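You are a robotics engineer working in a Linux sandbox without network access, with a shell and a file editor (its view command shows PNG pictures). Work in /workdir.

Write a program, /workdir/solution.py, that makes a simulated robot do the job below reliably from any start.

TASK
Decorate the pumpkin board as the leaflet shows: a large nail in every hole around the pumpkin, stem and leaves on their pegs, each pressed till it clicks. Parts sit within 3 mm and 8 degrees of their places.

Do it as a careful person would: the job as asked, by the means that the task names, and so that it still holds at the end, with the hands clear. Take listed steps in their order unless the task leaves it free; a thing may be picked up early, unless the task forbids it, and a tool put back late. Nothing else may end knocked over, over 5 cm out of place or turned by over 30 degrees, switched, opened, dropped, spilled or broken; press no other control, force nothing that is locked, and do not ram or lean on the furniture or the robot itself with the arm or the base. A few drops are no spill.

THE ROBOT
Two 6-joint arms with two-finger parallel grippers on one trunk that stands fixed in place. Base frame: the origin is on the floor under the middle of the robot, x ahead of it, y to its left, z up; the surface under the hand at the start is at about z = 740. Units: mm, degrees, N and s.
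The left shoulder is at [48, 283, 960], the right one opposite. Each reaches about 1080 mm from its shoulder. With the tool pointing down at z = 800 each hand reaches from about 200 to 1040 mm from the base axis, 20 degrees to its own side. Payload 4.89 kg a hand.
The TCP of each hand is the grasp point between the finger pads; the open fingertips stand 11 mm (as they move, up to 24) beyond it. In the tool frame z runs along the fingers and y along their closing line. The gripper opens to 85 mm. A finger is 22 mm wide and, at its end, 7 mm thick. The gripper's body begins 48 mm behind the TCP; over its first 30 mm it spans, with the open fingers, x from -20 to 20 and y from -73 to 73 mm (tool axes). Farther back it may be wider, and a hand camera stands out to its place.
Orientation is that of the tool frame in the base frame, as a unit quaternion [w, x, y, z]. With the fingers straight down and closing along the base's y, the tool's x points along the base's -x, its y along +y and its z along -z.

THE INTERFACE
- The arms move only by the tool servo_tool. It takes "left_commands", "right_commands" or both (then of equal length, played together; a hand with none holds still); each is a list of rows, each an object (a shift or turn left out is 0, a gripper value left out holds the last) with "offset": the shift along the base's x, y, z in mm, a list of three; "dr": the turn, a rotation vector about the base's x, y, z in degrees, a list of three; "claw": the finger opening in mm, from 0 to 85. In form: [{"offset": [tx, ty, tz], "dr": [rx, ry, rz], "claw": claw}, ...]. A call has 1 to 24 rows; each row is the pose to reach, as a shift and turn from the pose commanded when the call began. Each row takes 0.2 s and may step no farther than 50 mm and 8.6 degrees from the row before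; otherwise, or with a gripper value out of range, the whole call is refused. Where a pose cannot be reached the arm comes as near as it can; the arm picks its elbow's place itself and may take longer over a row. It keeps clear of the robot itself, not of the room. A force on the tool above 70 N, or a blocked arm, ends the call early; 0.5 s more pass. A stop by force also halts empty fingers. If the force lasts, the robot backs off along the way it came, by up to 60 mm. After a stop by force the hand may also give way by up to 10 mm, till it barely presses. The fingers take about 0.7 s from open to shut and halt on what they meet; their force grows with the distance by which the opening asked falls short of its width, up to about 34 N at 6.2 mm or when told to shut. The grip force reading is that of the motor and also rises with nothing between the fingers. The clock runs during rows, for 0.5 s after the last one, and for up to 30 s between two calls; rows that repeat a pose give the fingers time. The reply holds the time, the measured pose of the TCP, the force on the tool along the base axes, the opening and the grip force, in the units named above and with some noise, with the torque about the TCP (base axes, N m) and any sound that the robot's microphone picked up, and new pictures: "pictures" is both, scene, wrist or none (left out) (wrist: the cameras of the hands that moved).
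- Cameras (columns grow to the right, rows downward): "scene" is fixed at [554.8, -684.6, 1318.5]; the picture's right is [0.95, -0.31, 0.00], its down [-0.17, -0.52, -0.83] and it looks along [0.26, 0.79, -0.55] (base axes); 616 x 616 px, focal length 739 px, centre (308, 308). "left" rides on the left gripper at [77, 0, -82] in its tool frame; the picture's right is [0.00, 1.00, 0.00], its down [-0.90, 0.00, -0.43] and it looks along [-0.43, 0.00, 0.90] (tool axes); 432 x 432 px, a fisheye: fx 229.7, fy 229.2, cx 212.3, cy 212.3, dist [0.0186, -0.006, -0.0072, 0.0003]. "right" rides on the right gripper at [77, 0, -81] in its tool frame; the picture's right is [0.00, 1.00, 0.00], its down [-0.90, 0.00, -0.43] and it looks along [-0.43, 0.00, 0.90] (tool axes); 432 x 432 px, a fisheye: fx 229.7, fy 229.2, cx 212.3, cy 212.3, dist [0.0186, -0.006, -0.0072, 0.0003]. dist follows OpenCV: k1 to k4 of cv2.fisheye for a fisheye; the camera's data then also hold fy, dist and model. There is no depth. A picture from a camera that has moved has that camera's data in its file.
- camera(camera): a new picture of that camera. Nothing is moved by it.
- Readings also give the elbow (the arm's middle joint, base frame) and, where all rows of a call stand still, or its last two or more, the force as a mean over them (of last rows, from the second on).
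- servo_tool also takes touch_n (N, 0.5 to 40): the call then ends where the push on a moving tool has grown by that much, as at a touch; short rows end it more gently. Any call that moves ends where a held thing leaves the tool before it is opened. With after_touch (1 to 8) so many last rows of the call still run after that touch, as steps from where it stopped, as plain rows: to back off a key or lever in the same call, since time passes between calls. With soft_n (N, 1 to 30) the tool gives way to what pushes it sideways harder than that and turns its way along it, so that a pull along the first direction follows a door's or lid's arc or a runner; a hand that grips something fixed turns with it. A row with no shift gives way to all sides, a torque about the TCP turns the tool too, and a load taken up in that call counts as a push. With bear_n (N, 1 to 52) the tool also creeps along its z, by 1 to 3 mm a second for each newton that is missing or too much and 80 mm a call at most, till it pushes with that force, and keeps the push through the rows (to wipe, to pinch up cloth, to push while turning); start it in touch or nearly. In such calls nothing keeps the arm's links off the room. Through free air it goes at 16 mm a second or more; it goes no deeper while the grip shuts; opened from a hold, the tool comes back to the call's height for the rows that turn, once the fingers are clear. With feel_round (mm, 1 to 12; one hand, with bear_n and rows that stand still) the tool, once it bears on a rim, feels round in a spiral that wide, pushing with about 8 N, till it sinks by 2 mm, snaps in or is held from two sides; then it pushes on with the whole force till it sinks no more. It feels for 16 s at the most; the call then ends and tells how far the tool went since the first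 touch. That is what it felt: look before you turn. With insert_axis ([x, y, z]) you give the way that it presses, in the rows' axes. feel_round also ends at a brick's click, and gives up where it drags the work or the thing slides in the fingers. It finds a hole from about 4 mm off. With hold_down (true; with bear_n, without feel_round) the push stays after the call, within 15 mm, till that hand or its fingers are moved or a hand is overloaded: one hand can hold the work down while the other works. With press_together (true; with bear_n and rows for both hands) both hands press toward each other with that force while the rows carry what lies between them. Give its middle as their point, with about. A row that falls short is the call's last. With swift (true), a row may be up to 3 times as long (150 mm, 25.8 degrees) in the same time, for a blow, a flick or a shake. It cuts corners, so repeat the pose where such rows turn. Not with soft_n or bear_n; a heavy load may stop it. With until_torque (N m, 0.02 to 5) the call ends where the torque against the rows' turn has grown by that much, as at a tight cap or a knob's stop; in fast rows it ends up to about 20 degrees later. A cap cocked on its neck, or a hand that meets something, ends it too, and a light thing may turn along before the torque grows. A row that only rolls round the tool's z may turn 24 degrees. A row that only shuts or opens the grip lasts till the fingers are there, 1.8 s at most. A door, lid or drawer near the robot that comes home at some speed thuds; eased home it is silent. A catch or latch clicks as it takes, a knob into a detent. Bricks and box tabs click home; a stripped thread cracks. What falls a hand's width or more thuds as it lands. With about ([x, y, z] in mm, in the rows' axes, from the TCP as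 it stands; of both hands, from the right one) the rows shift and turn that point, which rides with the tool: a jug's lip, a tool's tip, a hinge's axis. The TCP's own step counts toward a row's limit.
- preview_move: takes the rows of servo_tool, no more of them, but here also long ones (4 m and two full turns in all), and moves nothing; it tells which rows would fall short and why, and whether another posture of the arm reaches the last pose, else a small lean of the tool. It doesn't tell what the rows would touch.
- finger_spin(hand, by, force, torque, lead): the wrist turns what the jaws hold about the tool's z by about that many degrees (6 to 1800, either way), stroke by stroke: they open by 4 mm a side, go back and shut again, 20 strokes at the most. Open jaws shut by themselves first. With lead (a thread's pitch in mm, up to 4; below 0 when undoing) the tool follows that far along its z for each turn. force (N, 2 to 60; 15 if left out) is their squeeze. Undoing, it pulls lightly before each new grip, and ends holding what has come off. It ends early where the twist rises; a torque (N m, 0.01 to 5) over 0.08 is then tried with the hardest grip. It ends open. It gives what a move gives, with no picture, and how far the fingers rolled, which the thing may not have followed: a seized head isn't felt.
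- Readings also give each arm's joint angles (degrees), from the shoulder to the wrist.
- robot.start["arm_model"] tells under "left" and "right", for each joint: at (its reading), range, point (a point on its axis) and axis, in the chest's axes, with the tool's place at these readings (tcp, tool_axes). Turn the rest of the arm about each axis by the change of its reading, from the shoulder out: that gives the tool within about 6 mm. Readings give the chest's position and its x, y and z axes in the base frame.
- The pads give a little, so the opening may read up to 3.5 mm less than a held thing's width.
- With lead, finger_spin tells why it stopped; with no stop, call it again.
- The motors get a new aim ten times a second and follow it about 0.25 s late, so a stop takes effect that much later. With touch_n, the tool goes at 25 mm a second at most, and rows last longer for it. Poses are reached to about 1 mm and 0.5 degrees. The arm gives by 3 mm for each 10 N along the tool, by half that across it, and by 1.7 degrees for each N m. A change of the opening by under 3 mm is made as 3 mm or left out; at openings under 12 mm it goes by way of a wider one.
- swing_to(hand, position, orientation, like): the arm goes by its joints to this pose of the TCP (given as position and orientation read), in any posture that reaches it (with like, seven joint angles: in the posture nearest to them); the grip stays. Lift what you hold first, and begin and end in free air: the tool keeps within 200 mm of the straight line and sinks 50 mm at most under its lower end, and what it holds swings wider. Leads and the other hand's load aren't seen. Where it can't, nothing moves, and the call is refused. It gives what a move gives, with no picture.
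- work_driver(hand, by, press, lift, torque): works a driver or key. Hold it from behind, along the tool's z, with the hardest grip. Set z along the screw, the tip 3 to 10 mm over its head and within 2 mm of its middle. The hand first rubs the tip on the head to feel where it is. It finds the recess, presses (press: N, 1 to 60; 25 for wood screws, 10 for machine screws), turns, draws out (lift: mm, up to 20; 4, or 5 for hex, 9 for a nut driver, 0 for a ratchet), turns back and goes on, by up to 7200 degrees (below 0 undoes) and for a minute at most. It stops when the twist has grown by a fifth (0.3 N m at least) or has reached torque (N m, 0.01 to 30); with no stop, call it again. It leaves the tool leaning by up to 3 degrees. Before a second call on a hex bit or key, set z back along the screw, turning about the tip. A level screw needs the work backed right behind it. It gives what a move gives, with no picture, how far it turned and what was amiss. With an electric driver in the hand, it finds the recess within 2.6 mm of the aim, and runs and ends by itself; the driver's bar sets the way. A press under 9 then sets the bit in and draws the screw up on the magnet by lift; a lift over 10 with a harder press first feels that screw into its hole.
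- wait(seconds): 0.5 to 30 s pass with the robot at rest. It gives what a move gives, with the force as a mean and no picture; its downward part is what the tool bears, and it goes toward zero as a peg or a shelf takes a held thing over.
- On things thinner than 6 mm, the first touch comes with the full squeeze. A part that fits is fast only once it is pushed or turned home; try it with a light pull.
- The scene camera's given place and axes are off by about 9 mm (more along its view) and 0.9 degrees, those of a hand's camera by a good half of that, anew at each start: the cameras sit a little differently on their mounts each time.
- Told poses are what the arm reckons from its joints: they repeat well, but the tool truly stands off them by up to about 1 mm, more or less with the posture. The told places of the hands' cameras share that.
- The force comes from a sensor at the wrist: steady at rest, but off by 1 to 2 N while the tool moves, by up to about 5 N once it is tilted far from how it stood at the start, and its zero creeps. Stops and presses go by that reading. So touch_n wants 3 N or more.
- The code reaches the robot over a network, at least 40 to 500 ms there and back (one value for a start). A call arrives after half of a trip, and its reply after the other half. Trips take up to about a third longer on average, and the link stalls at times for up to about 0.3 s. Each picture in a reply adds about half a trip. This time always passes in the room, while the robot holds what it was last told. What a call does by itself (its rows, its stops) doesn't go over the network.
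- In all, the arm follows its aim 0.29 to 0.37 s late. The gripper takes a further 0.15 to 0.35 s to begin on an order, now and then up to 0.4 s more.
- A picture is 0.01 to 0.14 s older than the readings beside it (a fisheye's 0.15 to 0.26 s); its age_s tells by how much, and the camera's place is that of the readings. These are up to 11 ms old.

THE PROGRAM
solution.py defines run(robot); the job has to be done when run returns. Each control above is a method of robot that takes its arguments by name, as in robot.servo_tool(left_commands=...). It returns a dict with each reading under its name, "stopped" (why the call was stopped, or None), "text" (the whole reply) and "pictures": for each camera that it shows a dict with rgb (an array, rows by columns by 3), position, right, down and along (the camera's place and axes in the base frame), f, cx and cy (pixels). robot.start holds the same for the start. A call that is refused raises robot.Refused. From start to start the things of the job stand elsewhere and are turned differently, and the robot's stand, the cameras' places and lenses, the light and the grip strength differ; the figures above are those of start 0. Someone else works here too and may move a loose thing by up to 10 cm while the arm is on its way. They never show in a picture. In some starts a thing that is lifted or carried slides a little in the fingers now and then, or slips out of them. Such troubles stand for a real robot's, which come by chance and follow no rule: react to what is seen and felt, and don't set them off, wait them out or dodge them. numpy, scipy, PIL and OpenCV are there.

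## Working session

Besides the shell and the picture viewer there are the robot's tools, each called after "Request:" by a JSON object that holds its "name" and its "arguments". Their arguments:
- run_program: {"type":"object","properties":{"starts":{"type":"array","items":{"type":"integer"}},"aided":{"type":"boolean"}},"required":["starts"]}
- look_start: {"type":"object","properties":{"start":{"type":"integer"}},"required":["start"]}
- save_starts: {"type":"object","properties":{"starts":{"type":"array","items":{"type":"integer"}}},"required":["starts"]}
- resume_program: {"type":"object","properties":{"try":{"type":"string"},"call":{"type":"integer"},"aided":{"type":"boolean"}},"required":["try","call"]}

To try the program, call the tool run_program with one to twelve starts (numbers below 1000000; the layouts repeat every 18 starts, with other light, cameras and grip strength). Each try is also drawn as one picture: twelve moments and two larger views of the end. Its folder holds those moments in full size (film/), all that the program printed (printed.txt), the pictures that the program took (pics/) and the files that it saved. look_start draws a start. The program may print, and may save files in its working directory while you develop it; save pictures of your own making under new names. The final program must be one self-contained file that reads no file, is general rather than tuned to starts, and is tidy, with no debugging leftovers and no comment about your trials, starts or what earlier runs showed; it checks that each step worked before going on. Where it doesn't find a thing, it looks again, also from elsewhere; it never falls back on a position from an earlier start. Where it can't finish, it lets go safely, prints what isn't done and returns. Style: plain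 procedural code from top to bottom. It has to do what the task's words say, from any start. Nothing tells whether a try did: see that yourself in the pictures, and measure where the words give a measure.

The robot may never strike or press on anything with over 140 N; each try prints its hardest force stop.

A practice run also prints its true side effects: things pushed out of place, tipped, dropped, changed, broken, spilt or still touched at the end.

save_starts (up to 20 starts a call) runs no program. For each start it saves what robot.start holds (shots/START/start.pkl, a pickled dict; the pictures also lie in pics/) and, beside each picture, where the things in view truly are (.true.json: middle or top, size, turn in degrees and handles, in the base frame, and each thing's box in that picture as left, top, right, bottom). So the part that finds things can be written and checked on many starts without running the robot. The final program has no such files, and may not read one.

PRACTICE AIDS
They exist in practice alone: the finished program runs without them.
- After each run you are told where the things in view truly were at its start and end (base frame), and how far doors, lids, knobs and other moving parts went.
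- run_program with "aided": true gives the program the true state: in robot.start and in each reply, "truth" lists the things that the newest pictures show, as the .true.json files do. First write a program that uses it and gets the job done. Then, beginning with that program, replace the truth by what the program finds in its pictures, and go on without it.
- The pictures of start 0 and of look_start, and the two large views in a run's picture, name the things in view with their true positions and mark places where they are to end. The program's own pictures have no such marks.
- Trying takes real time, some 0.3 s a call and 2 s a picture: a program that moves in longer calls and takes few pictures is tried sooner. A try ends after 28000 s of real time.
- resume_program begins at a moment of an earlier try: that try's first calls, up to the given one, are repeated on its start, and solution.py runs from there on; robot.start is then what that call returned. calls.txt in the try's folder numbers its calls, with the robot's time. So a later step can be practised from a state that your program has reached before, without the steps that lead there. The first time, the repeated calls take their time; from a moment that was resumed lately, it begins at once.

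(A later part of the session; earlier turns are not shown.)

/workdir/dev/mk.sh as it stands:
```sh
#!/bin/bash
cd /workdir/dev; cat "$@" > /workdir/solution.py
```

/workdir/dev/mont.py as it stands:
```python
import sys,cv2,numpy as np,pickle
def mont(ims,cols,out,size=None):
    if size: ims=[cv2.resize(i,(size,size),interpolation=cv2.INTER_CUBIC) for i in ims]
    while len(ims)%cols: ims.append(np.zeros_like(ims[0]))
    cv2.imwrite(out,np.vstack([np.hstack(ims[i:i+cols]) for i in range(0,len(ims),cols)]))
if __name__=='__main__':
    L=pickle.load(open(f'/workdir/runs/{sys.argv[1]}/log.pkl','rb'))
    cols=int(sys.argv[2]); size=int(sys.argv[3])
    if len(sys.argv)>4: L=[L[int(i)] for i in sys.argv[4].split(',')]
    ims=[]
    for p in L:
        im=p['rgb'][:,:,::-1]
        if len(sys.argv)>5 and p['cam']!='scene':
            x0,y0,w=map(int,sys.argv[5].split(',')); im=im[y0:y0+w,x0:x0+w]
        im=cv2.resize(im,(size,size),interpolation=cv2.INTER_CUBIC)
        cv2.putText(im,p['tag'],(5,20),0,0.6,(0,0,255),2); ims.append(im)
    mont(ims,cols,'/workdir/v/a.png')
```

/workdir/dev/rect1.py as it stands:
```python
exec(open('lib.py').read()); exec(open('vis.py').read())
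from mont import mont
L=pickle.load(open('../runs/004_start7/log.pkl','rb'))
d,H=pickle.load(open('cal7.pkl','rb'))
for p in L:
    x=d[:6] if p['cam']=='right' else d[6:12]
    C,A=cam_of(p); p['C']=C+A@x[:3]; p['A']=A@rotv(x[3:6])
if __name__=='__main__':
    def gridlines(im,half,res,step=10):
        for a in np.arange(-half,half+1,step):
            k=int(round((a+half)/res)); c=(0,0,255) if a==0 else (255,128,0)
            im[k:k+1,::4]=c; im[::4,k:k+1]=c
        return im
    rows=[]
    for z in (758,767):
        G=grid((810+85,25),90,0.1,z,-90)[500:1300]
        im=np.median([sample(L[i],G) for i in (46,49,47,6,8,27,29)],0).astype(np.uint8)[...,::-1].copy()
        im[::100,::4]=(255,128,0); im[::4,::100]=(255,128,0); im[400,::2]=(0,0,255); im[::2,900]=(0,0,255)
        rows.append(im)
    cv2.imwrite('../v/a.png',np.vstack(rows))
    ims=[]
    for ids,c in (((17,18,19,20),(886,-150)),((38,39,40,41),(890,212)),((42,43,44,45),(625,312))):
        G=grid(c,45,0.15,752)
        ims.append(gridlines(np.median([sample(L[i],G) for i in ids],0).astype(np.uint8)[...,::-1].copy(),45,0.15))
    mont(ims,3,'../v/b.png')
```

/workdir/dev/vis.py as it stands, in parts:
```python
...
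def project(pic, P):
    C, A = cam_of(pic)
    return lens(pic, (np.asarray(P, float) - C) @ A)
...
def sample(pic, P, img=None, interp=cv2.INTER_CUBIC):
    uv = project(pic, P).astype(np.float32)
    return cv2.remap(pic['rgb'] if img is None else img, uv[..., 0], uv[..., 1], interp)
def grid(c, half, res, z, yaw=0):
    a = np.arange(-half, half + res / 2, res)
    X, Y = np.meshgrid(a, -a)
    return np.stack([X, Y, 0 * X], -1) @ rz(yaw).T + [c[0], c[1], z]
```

View /workdir/v/a.png

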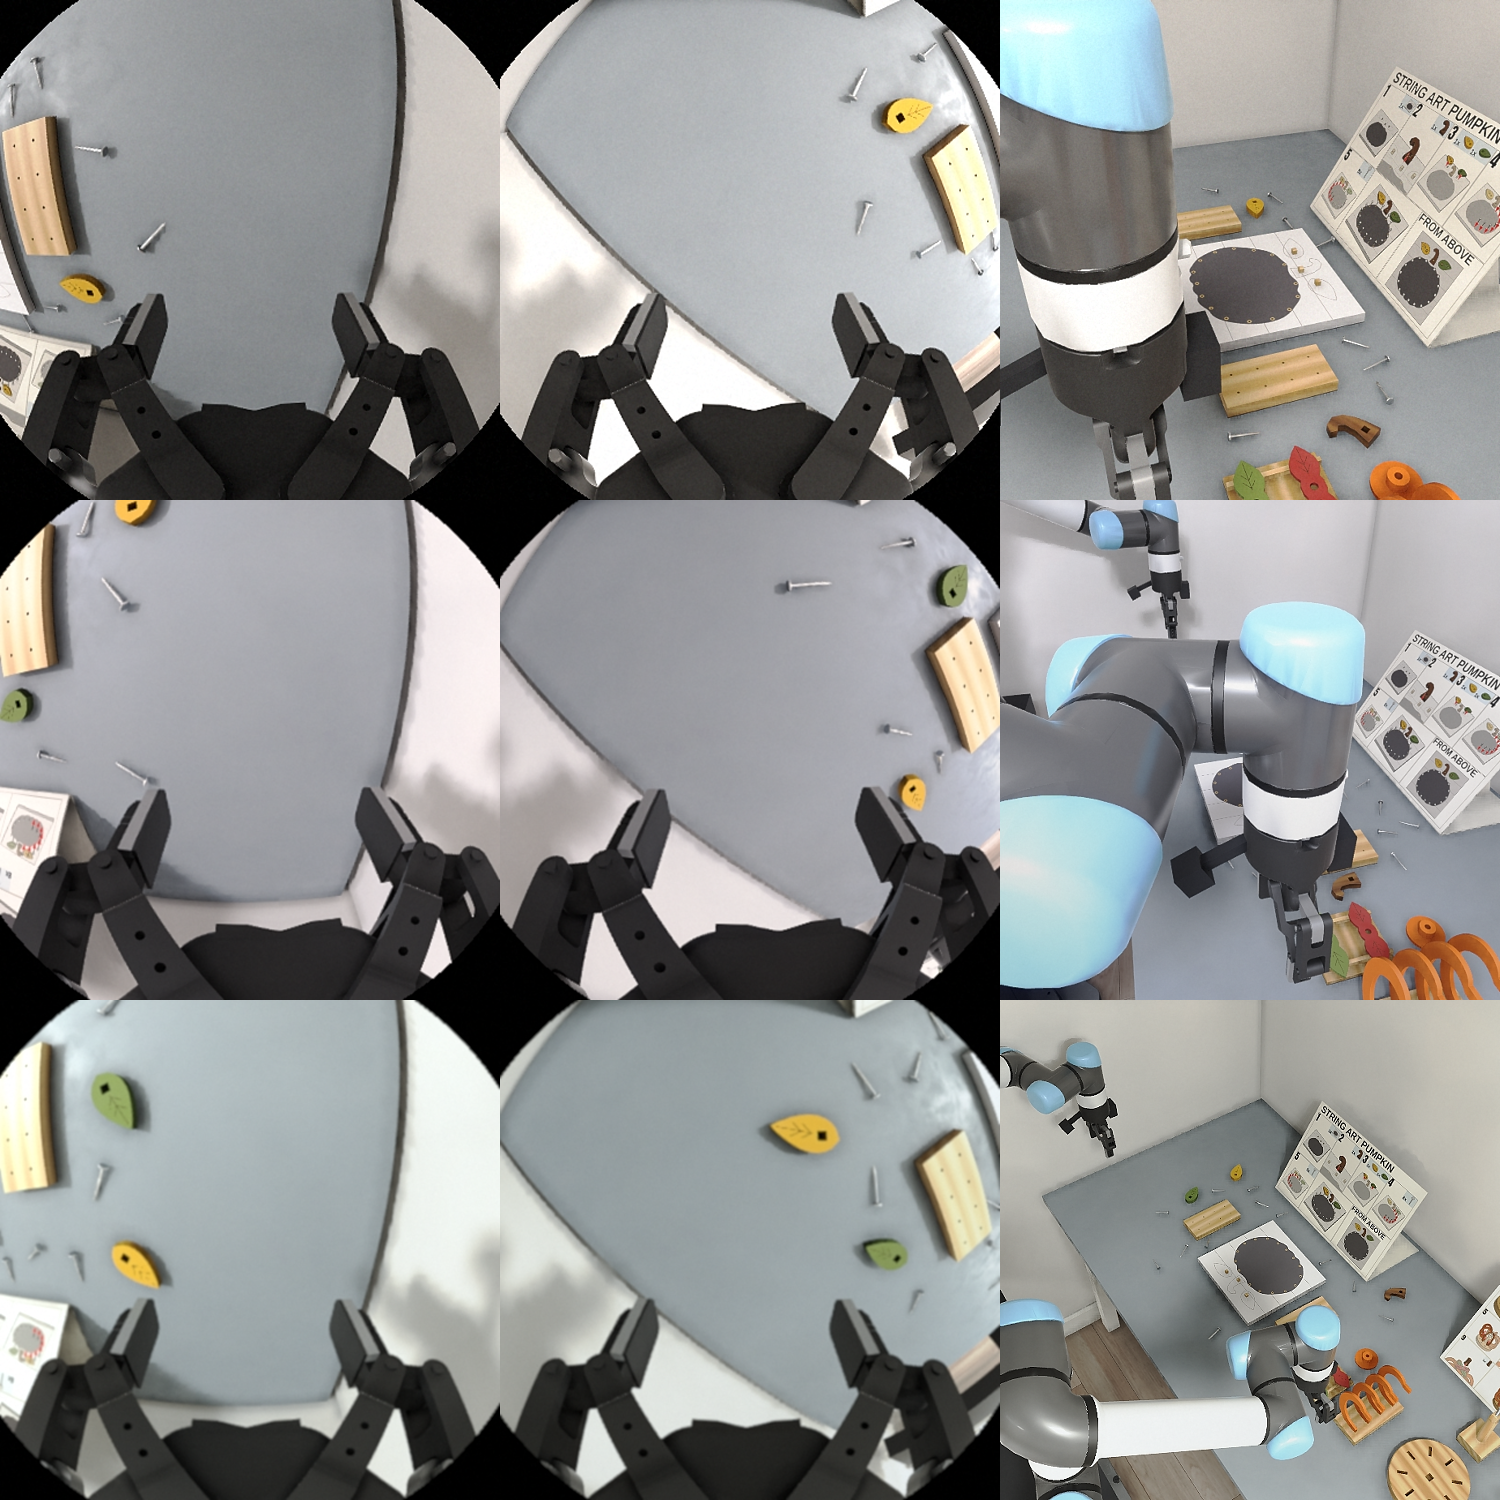

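View /workdir/runs/010_start3/film.png

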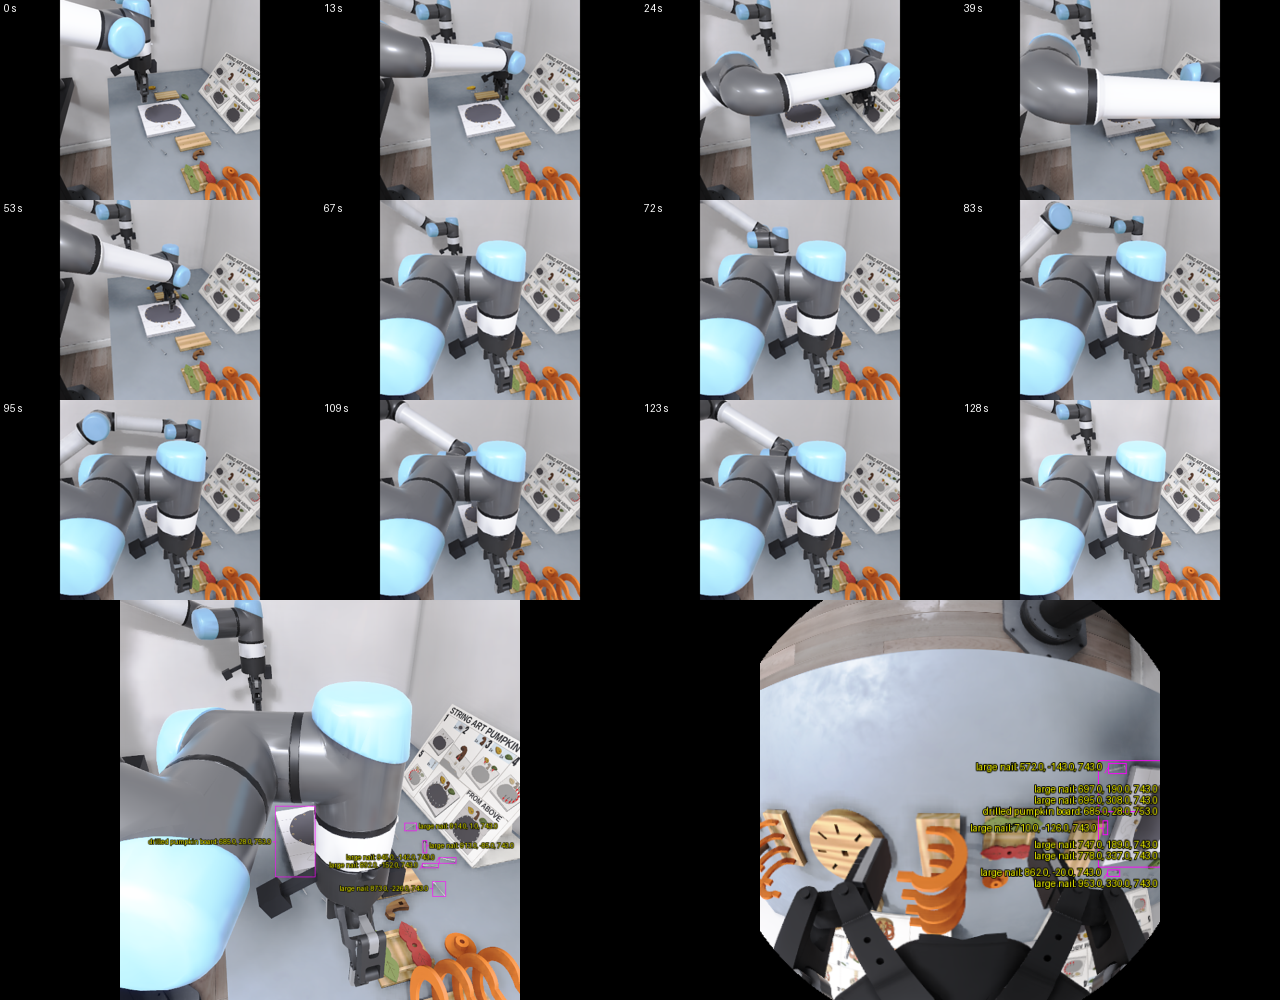

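```bash
cd /workdir/dev; cat > t.py <<'EOF'
exec(open('rect1.py').read().split("if __name__")[0])
from scipy.ndimage import map_coordinates, gaussian_filter
res=0.2
G=grid((810,25),130,res,758.05,-90)
ids=[0,1,3,6,8,9,21,22,24,27,29,46,47,49]
st=[]
for i in ids:
    p=L[i]; uv=project(p,G); im=sample(p,G).astype(np.float32).mean(-1)
    ok=(uv[...,1]<245)&(uv[...,1]>3)&(np.hypot(uv[...,0]-212,uv[...,1]-212)<225)&(abs(uv[...,0]-216)<212)|((abs(uv[...,0]-212)<60)&(uv[...,1]>200)&(uv[...,1]<340))
    im=im/np.percentile(im[ok],80); im[~ok]=np.nan; st.append(im)
im=np.nanmedian(st,0); im[np.isnan(im)]=1
def at(P): return map_coordinates(im,[(130-P[...,1])/res,(P[...,0]+130)/res],order=1)
cv2.imwrite('../v/a.png',np.clip(im*220,0,255))
# pumpkin outline in polar form
c=np.array([0,-20.]); out=[]
for a in np.arange(0,360,6):
    u=np.array([np.cos(np.radians(a)),np.sin(np.radians(a))]); r=np.arange(60,112,0.1); v=at(c+r[:,None]*u)
    k=np.nonzero(v<0.55)[0]; k=k[k<(np.nonzero(np.convolve(v>0.75,np.ones(22),'same')>=22)[0][0])].max()
    g=np.gradient(gaussian_filter(v,3)); k=k-12+np.argmax(g[k-12:k+15]); out.append(r[k])
print(np.round(out,1).tolist())
# part outlines: darkest line near rough polygon
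def px(pts): return np.array([((x-900)/10,85+(400-y)/10) for x,y in pts])
def snap_edges(poly):
    lines=[]
    for a,b in zip(poly,np.roll(poly,-1,0)):
        t=(b-a)/np.linalg.norm(b-a); n=np.array([t[1],-t[0]]); s=np.linspace(.25,.75,7); o=np.arange(-1.2,1.2,.02)
        P=a+s[:,None,None]*(b-a)+o[None,:,None]*n; k=gaussian_filter(at(P),(0,8)).argmin(1); lines.append(np.median(o[k]))
    print(np.array(lines))
stem=px([(757,648),(1035,648),(1018,490),(978,320),(905,185),(792,105),(655,127),(587,226),(665,275),(735,237),(797,298),(803,460)]); print(stem); snap_edges(stem)
for name,base,tip in (('green',(22.8,81.4),(84.8,96.0)),('yellow',(-36.7,79.5),(-99.5,90))):
    base=np.array(base);tip=np.array(tip); t=(tip-base); Ln=np.linalg.norm(t); t/=Ln; n=np.array([-t[1],t[0]]); print(name,Ln,np.degrees(np.arctan2(t[1],t[0])))
    for sg in (1,-1):
        w=[]
        for s in np.arange(1,12)/12:
            e=17*np.sin(np.pi*s**0.7)**0.9; o=np.arange(e-2.2,e+2.2,.02); v=gaussian_filter(at(base+t*s*Ln+sg*o[:,None]*n),8); w.append(o[v.argmin()])
        print(np.array(w))
EOF
python3 t.py 2>&1 | grep -v -i warn
```

```text
[102.2, 97.9, 101.6, 100.4, 98.3, 96.0, 93.9, 92.9, 88.4, 85.3, 82.0, 82.8, 81.8, 78.4, 74.8, 73.7, 74.9, 78.7, 83.0, 84.5, 86.6, 90.0, 93.2, 94.7, 95.7, 95.9, 96.9, 98.4, 100.7, 103.0, 104.8, 105.7, 105.1, 104.8, 103.9, 103.2, 101.8, 99.7, 97.9, 95.5, 89.3, 89.7, 86.4, 82.1, 83.8, 83.6, 81.5, 83.8, 87.3, 88.2, 88.3, 90.0, 94.8, 97.2, 98.3, 98.6, 99.4, 100.3, 100.9, 101.3]
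[[-14.3  60.2]
 [ 13.5  60.2]
 [ 11.8  76. ]
 [  7.8  93. ]
 [  0.5 106.5]
 [-10.8 114.5]
 [-24.5 112.3]
 [-31.3 102.4]
 [-23.5  97.5]
 [-16.5 101.3]
 [-10.3  95.2]
 [ -9.7  79. ]]
[-0.36 -0.2  -0.08  0.2  -0.08  0.14  0.1  -0.48  0.22 -0.44 -0.46 -0.08]
green 63.695839738557495 13.250821205891214
[ 8.55 13.13 15.46 16.46 16.71 16.16 13.91 12.72  9.7   7.29  5.26]
[10.41 13.15 15.94 14.7  16.33 16.48 14.55 12.66 10.2   6.97  3.94]
yellow 63.67173627285501 170.50809050851444
[ 7.31 13.09 15.3  16.44 16.15 15.5  13.01 13.48  8.78  6.21  2.16]
[ 9.23 14.19 16.54 17.66 17.41 17.82 16.11 14.22 11.98  9.09  5.9 ]
```

View /workdir/v/a.png

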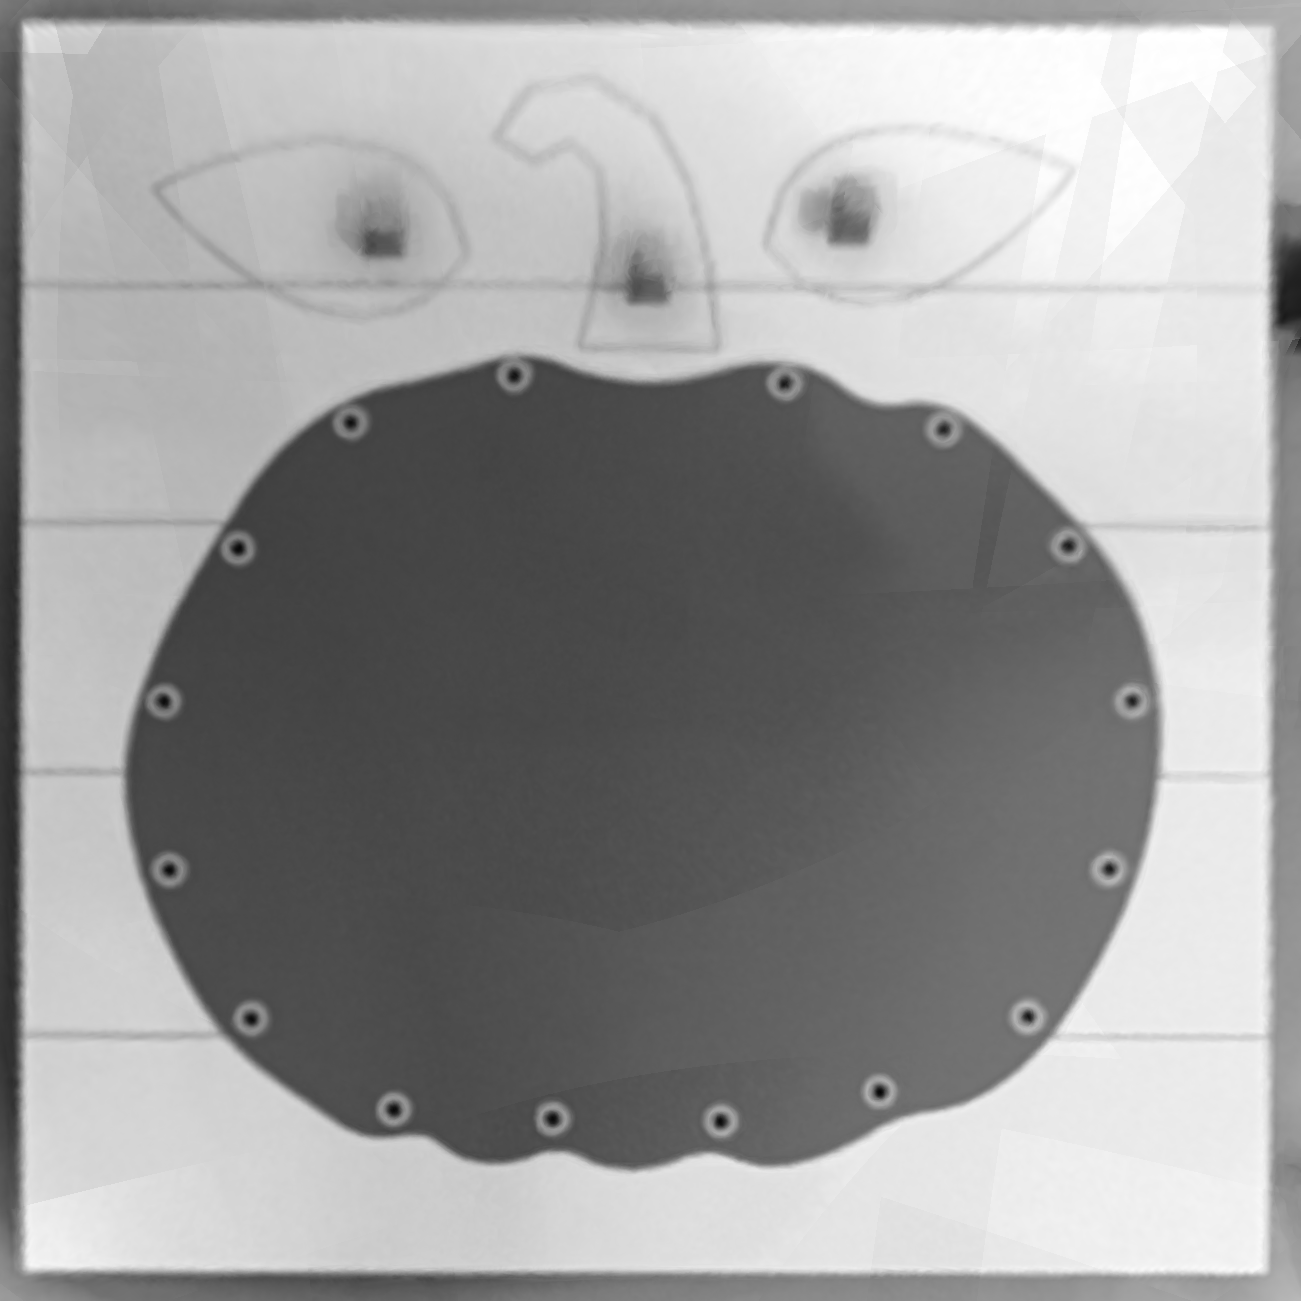

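```bash
cd /workdir; ls; ls dev runs v; cat mk.sh; cat dev/lib.py dev/kin.py dev/vis.py
```

```text
dev
pics
runs
shots
solution.py
start0
v
dev:
cal1.py
cal2.py
cal7.pkl
e1.py
e2.py
e3.py
e4.py
e5.py
e6.py
e7.py
kin.py
lib.py
mk.sh
mont.py
obs.pkl
rect1.py
t.py
vis.py

runs:
002_start7
003_start7
004_start7
005_start7
006_start7
007_start7
008_start7
009_start7
010_start0
010_start1
010_start2
010_start3
010_start4
010_start5
010_start6
010_start7
010_start8

v:
a.png
b.png
m0.png
m1.png
import numpy as np, cv2, time, pickle, os
from scipy.spatial.transform import Rotation as Rot
np.set_printoptions(precision=2, suppress=True, linewidth=200)
S = {}
DOWN = np.diag([-1.0, 1.0, -1.0])
def rotv(v): return Rot.from_rotvec(np.asarray(v, float), degrees=True).as_matrix()
def rz(a): return rotv([0, 0, a])
def ry(a): return rotv([0, a, 0])
def ori(yaw, tilt=0.0):
    "tilt>0: camera side goes up"
    return rz(yaw) @ ry(tilt) @ DOWN
def init(robot):
    S['robot'] = robot; S['r'] = robot.start; S['log'] = []
def pose(h, r=None):
    r = r or S['r']
    q = r[h + '_orientation']
    return np.array(r[h + '_position'], float), Rot.from_quat([q[1], q[2], q[3], q[0]]).as_matrix()
def call(name, **kw):
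    r = getattr(S['robot'], name)(**kw)
    if 'left_position' in r: S['r'] = r
    return r
def rows_to(h, p, R=None, claw=None, step=40.0, astep=7.0, n=None):
    p0, R0 = pose(h)
    d = np.asarray(p, float) - p0
    w = np.zeros(3) if R is None else Rot.from_matrix(R @ R0.T).as_rotvec(degrees=True)
    n = n or max(1, int(np.ceil(max(np.linalg.norm(d) / step, np.linalg.norm(w) / astep))))
    return d, w, n
def move(h, p, R=None, claw=None, step=40.0, astep=7.0, hold=0, **kw):
    while True:
        d, w, n = rows_to(h, p, R, claw, step, astep)
        m = min(n, 24 - hold)
        rows = [dict(offset=(d * (i + 1) / n).tolist(), dr=(w * (i + 1) / n).tolist()) for i in range(m)]
        if claw is not None:
            for x in rows: x['claw'] = float(claw)
        if m == n: rows += [rows[-1]] * hold
        r = call('servo_tool', **{h + '_commands': rows}, **kw)
        if r['stopped']: print('stopped', r['stopped'])
        if m == n or r['stopped']: return r
        if np.linalg.norm(rows_to(h, p, R)[0]) > np.linalg.norm(d) - 1 and np.linalg.norm(rows_to(h, p, R)[1]) > np.linalg.norm(w) - 1: return r
def grip(h, w, n=1):
    return call('servo_tool', **{h + '_commands': [dict(claw=float(w))] * n})
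def snap(c, tag=''):
    r = call('camera', camera=c)
    pic = dict(r['pictures'][c]); pic['cam'] = c; pic['tag'] = tag
    pic['state'] = {k: v for k, v in S['r'].items() if k not in ('pictures', 'arm_model')}
    pic['truth'] = r.get('truth')
    S['log'].append(pic)
    return pic
def dump():
    pickle.dump(S['log'], open('log.pkl', 'wb'))
def show(h, tag=''):
    r = S['r']; p, R = pose(h)
    snd = [l for l in r['text'].split('\n') if not l.startswith(('left_', 'right_', 'chest', 'time'))]
    print(tag, 't', r['time'], p, 'F', r[h + '_wrist_force'], 'M', r[h + '_moment'], 'open', r[h + '_opening'], r[h + '_gripper_force'], snd)
def joints(h, p, R):
    "elbow stretch (mm), wrist bend and wrist roll (deg), heading of arm"
    s = 1 if h == 'left' else -1
    z = R[:, 2]
    w = np.asarray(p, float) - 241.8 * z - [60, 420 * s, 960]
    r = np.hypot(w[0], w[1])
    phi = np.arctan2(w[1], w[0]) + s * np.arcsin(min(1, 134 / r))
    u = np.array([np.cos(phi), np.sin(phi), 0]); v = np.array([-u[1], u[0], 0])
    b = np.cross(z, v); b /= np.linalg.norm(b)
    k = w - 100 * b
    roll = np.degrees(np.arctan2(R[:, 0] @ np.cross(z, -b), -R[:, 0] @ b))
    return np.hypot(k @ u, k[2]), np.degrees(np.arcsin(z @ v)), roll, np.degrees(phi)
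def angles(h):
    p, R = pose(h)
    yaw = np.degrees(np.arctan2(-R[0, 1], R[1, 1]))
    phi = joints(h, p, R)[3]
    yaw = (yaw - phi + 180) % 360 - 180 + phi
    z = rz(-yaw) @ R[:, 2]
    return yaw, np.degrees(np.arctan2(-z[0], -z[2]))
CMD = {}
def cmd(h):
    if h not in CMD: CMD[h] = (pose(h)[0], *angles(h))
    return CMD[h]
def go(h, p, yaw=None, tilt=None, claw=None, step=40.0, hold=0, point=(0, 0, 0), **kw):
    p0, y0, t0 = cmd(h)
    yaw = y0 if yaw is None else yaw; tilt = t0 if tilt is None else tilt
    point = np.array(point, float); a = p0 + ori(y0, t0) @ point; p = np.array(p, float)
    n = max(1, int(np.ceil(max(np.linalg.norm(p - a) / step, np.hypot(yaw - y0, tilt - t0) / 8))))
    way = []
    for f in list(np.arange(1, n + 1) / n) + [1] * hold:
        y, t = y0 + f * (yaw - y0), t0 + f * (tilt - t0)
        way.append((a + f * (p - a) - ori(y, t) @ point, y, t))
    for i in range(0, len(way), 24):
        p0, y0, t0 = cmd(h); R0 = ori(y0, t0)
        rows = [dict(offset=(q - p0).tolist(), dr=Rot.from_matrix(ori(y, t) @ R0.T).as_rotvec(degrees=True).tolist()) for q, y, t in way[i:i + 24]]
        if claw is not None:
            for x in rows: x['claw'] = float(claw)
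        r = call('servo_tool', **{h + '_commands': rows}, **kw)
        CMD[h] = way[i:i + 24][-1]
        if r['stopped'] or 'stopped in row' in r['text'] or 'out of reach' in r['text']:
            CMD[h] = (pose(h)[0], *CMD[h][1:]); return r
    return r
def show(h, tag=''):
    r = S['r']; p, R = pose(h)
    snd = [l[:230] for l in r['text'].split('\n') if not l.startswith(('left_', 'right_', 'chest', 'time')) and 'joints allow' not in l]
    e = Rot.from_matrix(R @ ori(*cmd(h)[1:]).T).as_rotvec(degrees=True)
    print(tag, r['time'], p, 'e', p - cmd(h)[0], e, 'F', r[h + '_wrist_force'], 'o', r[h + '_opening'], r[h + '_gripper_force'], *snd)
def cam_of(pic):
    "camera centre and axes (columns right, down, along)"
    if 'C' in pic: return pic['C'], pic['A']
    A = np.array([pic['right'], pic['down'], pic['along']], float).T
    u, _, vt = np.linalg.svd(A)
    return np.array(pic['position'], float), u @ vt
def lens(pic, q):
    if pic.get('model') != 'fisheye':
        z = np.maximum(q[..., 2], 1e-6)
        return np.stack([pic['cx'] + pic['f'] * q[..., 0] / z, pic['cy'] + pic['f'] * q[..., 1] / z], -1)
    r = np.hypot(q[..., 0], q[..., 1]) + 1e-9
    t = np.arctan2(r, q[..., 2]); k = pic['dist']; t2 = t * t
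    s = t * (1 + t2 * (k[0] + t2 * (k[1] + t2 * (k[2] + t2 * k[3])))) / r
    return np.stack([pic['cx'] + pic['f'] * s * q[..., 0], pic['cy'] + pic['fy'] * s * q[..., 1]], -1)
def project(pic, P):
    C, A = cam_of(pic)
    return lens(pic, (np.asarray(P, float) - C) @ A)
def rays(pic, uv):
    uv = np.asarray(uv, float)
    x = (uv[..., 0] - pic['cx']) / pic['f']; y = (uv[..., 1] - pic['cy']) / pic.get('fy', pic['f'])
    if pic.get('model') != 'fisheye':
        d = np.stack([x, y, np.ones_like(x)], -1); d /= np.linalg.norm(d, axis=-1, keepdims=True)
    else:
        r = np.hypot(x, y) + 1e-9; t = r.copy(); k = pic['dist']
        for _ in range(8):
            t2 = t * t; t = r / (1 + t2 * (k[0] + t2 * (k[1] + t2 * (k[2] + t2 * k[3]))))
        d = np.stack([np.sin(t) * x / r, np.sin(t) * y / r, np.cos(t)], -1)
    return d @ cam_of(pic)[1].T
def on_plane(pic, uv, z):
    C = cam_of(pic)[0]; d = rays(pic, uv)
    return C + d * ((z - C[2]) / d[..., 2])[..., None]
def sample(pic, P, img=None, interp=cv2.INTER_CUBIC):
    uv = project(pic, P).astype(np.float32)
    return cv2.remap(pic['rgb'] if img is None else img, uv[..., 0], uv[..., 1], interp)
def grid(c, half, res, z, yaw=0):
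    a = np.arange(-half, half + res / 2, res)
    X, Y = np.meshgrid(a, -a)
    return np.stack([X, Y, 0 * X], -1) @ rz(yaw).T + [c[0], c[1], z]cat: mk.sh: No such file or directory
```

```bash
cd /workdir; cat dev/e7.py dev/cal1.py dev/cal2.py dev/mont.py; cat shots/0/pics/*scene*.true.json | head -c 3500
```

```text
def run(robot):
    init(robot)
    B=[t for t in robot.start['truth'] if 'board' in t['name']][0]['centre']
    def look(h,p,yaw,tilt,tag):
        p=np.array(p,float); s=1 if h=='left' else -1
        while joints(h,p,ori(yaw,tilt))[0]>808: p[0]-=5
        r=go(h,p,yaw,tilt,hold=1,step=48)
        if 'out of reach' in r['text'] or r['stopped']: show(h,tag)
        snap(h,tag)
    go('left',[560,450,980])
    for h,s,ys in (('right',-1,(-280,-130,20)),('left',1,(460,320,170))):
        for x,yy in ((600,ys),(760,ys[::-1]),(900,ys)):
            for y in yy: look(h,[x,y,885],0,0,'survey')
        for y in ys[::-1]: look(h,[900,y+s*50,900],s*140,0,'survey')
        for dx,dy,z,yaw,tilt in ((-20,60,850,120,10),(-40,0,860,70,-25),(10,0,930,0,0),(20,0,835,0,0),(0,-40,860,-70,-20),(-30,-20,860,-110,15)):
            look(h,[B[0]+dx,B[1]+s*dy,z],s*yaw,tilt,'cal')
        go(h,[560,450*s,980],0,0)
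    snap('scene','scene')
    S['log'].append(dict(tag='start',truth=robot.start['truth'],cam='none'))
    dump()
exec(open('lib.py').read()); exec(open('vis.py').read())
from scipy.optimize import least_squares
from scipy.ndimage import maximum_filter
L=pickle.load(open('../runs/004_start7/log.pkl','rb'))
def ring_t(res,half=4.5):
    a=np.arange(-half,half+res/2,res); X,Y=np.meshgrid(a,a); r=np.hypot(X,Y)
    t=np.where(r<1.7,-0.7,np.where(r<3.3,1.0,0)).astype(np.float32)
    return cv2.GaussianBlur(t,(0,0),0.5/res)
def rings(pic,c=(810,25),half=140,z=760,res=0.4,thr=0.6):
    G=grid(c,half,res,z); im=sample(pic,G).astype(np.float32)
    g=im[...,0]*1.5-im[...,2]*0.5
    T=ring_t(res); m=cv2.matchTemplate(g,T,cv2.TM_CCOEFF_NORMED); k=T.shape[0]//2
    out=[]
    for i,j in zip(*np.nonzero((m==maximum_filter(m,15))&(m>thr))):
        if min(i,j)<1 or i>=m.shape[0]-1 or j>=m.shape[1]-1: continue
        di=0.5*(m[i-1,j]-m[i+1,j])/(m[i-1,j]-2*m[i,j]+m[i+1,j]); dj=0.5*(m[i,j-1]-m[i,j+1])/(m[i,j-1]-2*m[i,j]+m[i,j+1])
        p=G[i+k,j+k]+[dj*res,-di*res,0]; out.append((p,m[i,j]))
    return out
if __name__=='__main__':
    H=np.array([p for p,s in rings(L[0],thr=0.7)]); print(len(H))
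    ang=np.arctan2(H[:,1]-25,H[:,0]-790); H=H[np.argsort(ang%(2*np.pi))]; print(H)
    obs=[]
    for i,p in enumerate(L):
        if p['tag'] not in('cal','pegs'): continue
        R=rings(p); n=0
        for q,s in R:
            d=np.linalg.norm(H-q,axis=1)
            if d.min()<13 and s>0.7: obs.append((i,d.argmin(),project(p,q))); n+=1
        C,A=cam_of(p); tp,tR=pose(p['cam'],p['state'])
        print(i,p['cam'],len(R),n,tR.T@(C-tp),Rot.from_matrix(tR.T@A).as_rotvec(degrees=True))
    pickle.dump((H,obs),open('obs.pkl','wb'))
exec(open('cal1.py').read().split("if __name__")[0])
H=np.array([p for p,s in rings(L[8],thr=0.6)]); print(len(H))
ang=np.arctan2(H[:,1]-25,H[:,0]-790); H=H[np.argsort(ang%(2*np.pi))]
idx=[i for i,p in enumerate(L) if p['tag'] in('cal','pegs')]
base={i:cam_of(p) for i,p in enumerate(L)}
def setcam(d):
    for i,p in enumerate(L):
        x=d[:6] if p['cam']=='right' else d[6:12]
        C,A=base[i]; p['C']=C+A@x[:3]; p['A']=A@rotv(x[3:6])
d=np.zeros(13); d[12]=760
def local_ring(pic,c,z,res=0.25,half=9):
    out=rings(pic,c,half,z,res,0.6)
    return max(out,key=lambda o:o[1]) if out else None
for it in range(4):
    setcam(d); obs=[]
    for i in idx:
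        p=L[i]
        for j in range(16):
            uv=project(p,H[j])
            if not(8<uv[0]<424 and 8<uv[1]<424): continue
            o=local_ring(p,H[j],d[12],half=17 if it<2 else 8)
            if o and o[1]>0.65: obs.append((i,j,project(p,o[0])))
    def res(x,lensfree=False):
        setcam(x[:13]); HH=np.c_[x[13:45].reshape(16,2),np.full(16,x[12])]
        if lensfree:
            for p in L: p['f']=229.7+x[45]; p['fy']=229.2+x[46]; p['cx']=212.3+x[47]; p['cy']=212.3+x[48]
        return np.concatenate([project(L[i],HH[j])-uv for i,j,uv in obs])
    s=least_squares(res,np.r_[d,H[:,:2].ravel()],loss='soft_l1',f_scale=0.3)
    d=s.x[:13]; H=np.c_[s.x[13:45].reshape(16,2),np.full(16,d[12])]
    print(len(obs),d,np.sqrt(np.mean(s.fun**2)),np.median(abs(s.fun)))
for i in idx:
    e=np.array([s.fun[2*k:2*k+2] for k,o in enumerate(obs) if o[0]==i]); print(i,len(e),e.mean(0),e.std(0))
s2=least_squares(res,np.r_[s.x,0,0,0,0],loss='soft_l1',f_scale=0.3,args=(True,))
print(s2.x[:13],s2.x[45:],np.sqrt(np.mean(s2.fun**2)))
print((H-[810,25,0])@rz(-90))
pickle.dump((d,H),open('cal7.pkl','wb'))
import sys,cv2,numpy as np,pickle
def mont(ims,cols,out,size=None):
    if size: ims=[cv2.resize(i,(size,size),interpolation=cv2.INTER_CUBIC) for i in ims]
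    while len(ims)%cols: ims.append(np.zeros_like(ims[0]))
    cv2.imwrite(out,np.vstack([np.hstack(ims[i:i+cols]) for i in range(0,len(ims),cols)]))
if __name__=='__main__':
    L=pickle.load(open(f'/workdir/runs/{sys.argv[1]}/log.pkl','rb'))
    cols=int(sys.argv[2]); size=int(sys.argv[3])
    if len(sys.argv)>4: L=[L[int(i)] for i in sys.argv[4].split(',')]
    ims=[]
    for p in L:
        im=p['rgb'][:,:,::-1]
        if len(sys.argv)>5 and p['cam']!='scene':
            x0,y0,w=map(int,sys.argv[5].split(',')); im=im[y0:y0+w,x0:x0+w]
        im=cv2.resize(im,(size,size),interpolation=cv2.INTER_CUBIC)
        cv2.putText(im,p['tag'],(5,20),0,0.6,(0,0,255),2); ims.append(im)
    mont(ims,cols,'/workdir/v/a.png')
{"time_s": 0.0, "things": [{"name": "drilled pumpkin board", "centre": [807.0, 22.0, 753.0], "size": [250.0, 250.0, 27.0], "yaw": -91.0, "tilt": 0, "foot_top_z": [740.0, 767.0], "box": [203, 281, 450, 440]}, {"name": "large nail", "centre": [819.0, 365.0, 743.0], "size": [11.0, 11.0, 40.0], "yaw": 64.0, "tilt": 84, "foot_top_z": [734.0, 752.0]}, {"name": "large nail", "centre": [651.0, 198.0, 743.0], "size": [11.0, 11.0, 40.0], "yaw": 64.0, "tilt": 84, "foot_top_z": [734.0, 752.0], "box": [160, 300, 189, 307]}, {"name": "large nail", "centre": [925.0, 185.0, 743.0], "size": [11.0, 11.0, 40.0], "yaw": -16.0, "tilt": 84, "foot_top_z": [734.0, 752.0], "box": [348, 267, 362, 283]}, {"name": "large nail", "centre": [937.0, 288.0, 743.0], "size": [11.0, 11.0, 40.0], "yaw": 3.0, "tilt": 84, "foot_top_z": [734.0, 752.0], "box": [330, 237, 349, 251]}, {"name": "large nail", "centre": [727.0, 307.0, 743.0], "size": [11.0, 11.0, 40.0], "yaw": -172.0, "tilt": 84, "foot_top_z": [734.0, 752.0], "box": [207, 249, 214, 264]}, {"name": "large nail", "centre": [632.0, 242.0, 743.0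], "size": [11.0, 11.0, 40.0], "yaw": 82.0, "tilt": 84, "foot_top_z": [734.0, 752.0], "box": [142, 286, 169, 295]}, {"name": "large nail", "centre": [619.0, 60.0, 743.0], "size": [11.0, 11.0, 40.0], "yaw": 7.0, "tilt": 84, "foot_top_z": [734.0, 752.0], "box": [155, 352, 179, 372]}, {"name": "large nail", "centre": [961.0, 108.0, 743.0], "size": [11.0, 11.0, 40.0], "yaw": -99.0, "tilt": 84, "foot_top_z": [734.0, 752.0], "box": [389, 291, 413, 305]}, {"name": "large nail", "centre": [903.0, -192.0, 743.0], "size": [11.0, 11.0, 40.0], "yaw": 121.0, "tilt": 84, "foot_top_z": [734.0, 752.0], "box": [448, 437, 481, 456]}, {"name": "large nail", "centre": [896.0, -147.0, 743.0], "size": [11.0, 11.0, 40.0], "yaw": -105.0, "tilt": 84, "foot_top_z": [734.0, 752.0], "box": [421, 414, 456, 429]}, {"name": "large nail", "centre": [697.0, -249.0, 743.0], "size": [11.0, 11.0, 40.0], "yaw": 64.0, "tilt": 84, "foot_top_z": [734.0, 752.0], "box": [280, 532, 322, 544]}, {"name": "large nail", "centre": [888.0, -239.0, 743.0], "size": [11.0, 11.0, 40.0], "yaw": 19.0, "tilt": 84, "foot_top_z": [734.0, 752.0], "box": [463, 470, 485, 499]}, {"name": "large nail", "centre": [570.0, -75.0, 743.0], "size": [11.0, 11.0, 40.0], "yaw": 135.0, "tilt": 84, "foot_top_z": [734.0, 752.0], "box": [134, 433, 150, 459]}, {"name": "large nail", "centre": [656.0, 38.0, 743.0], "size": [11.0, 11.0, 40.0], "yaw": -25.0, "tilt": 84, "foot_top_z": [734.0, 752.0], "box": [194, 355, 204, 379]}, {"name": "large nail", "centre": [578.0, 11.0, 743.0], "size": [11.0, 11.0, 40.0], "yaw": -18.0, "tilt": 84, "foot_top_z": [734.0, 752.0], "box": [132, 380, 144, 402]}]}
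```

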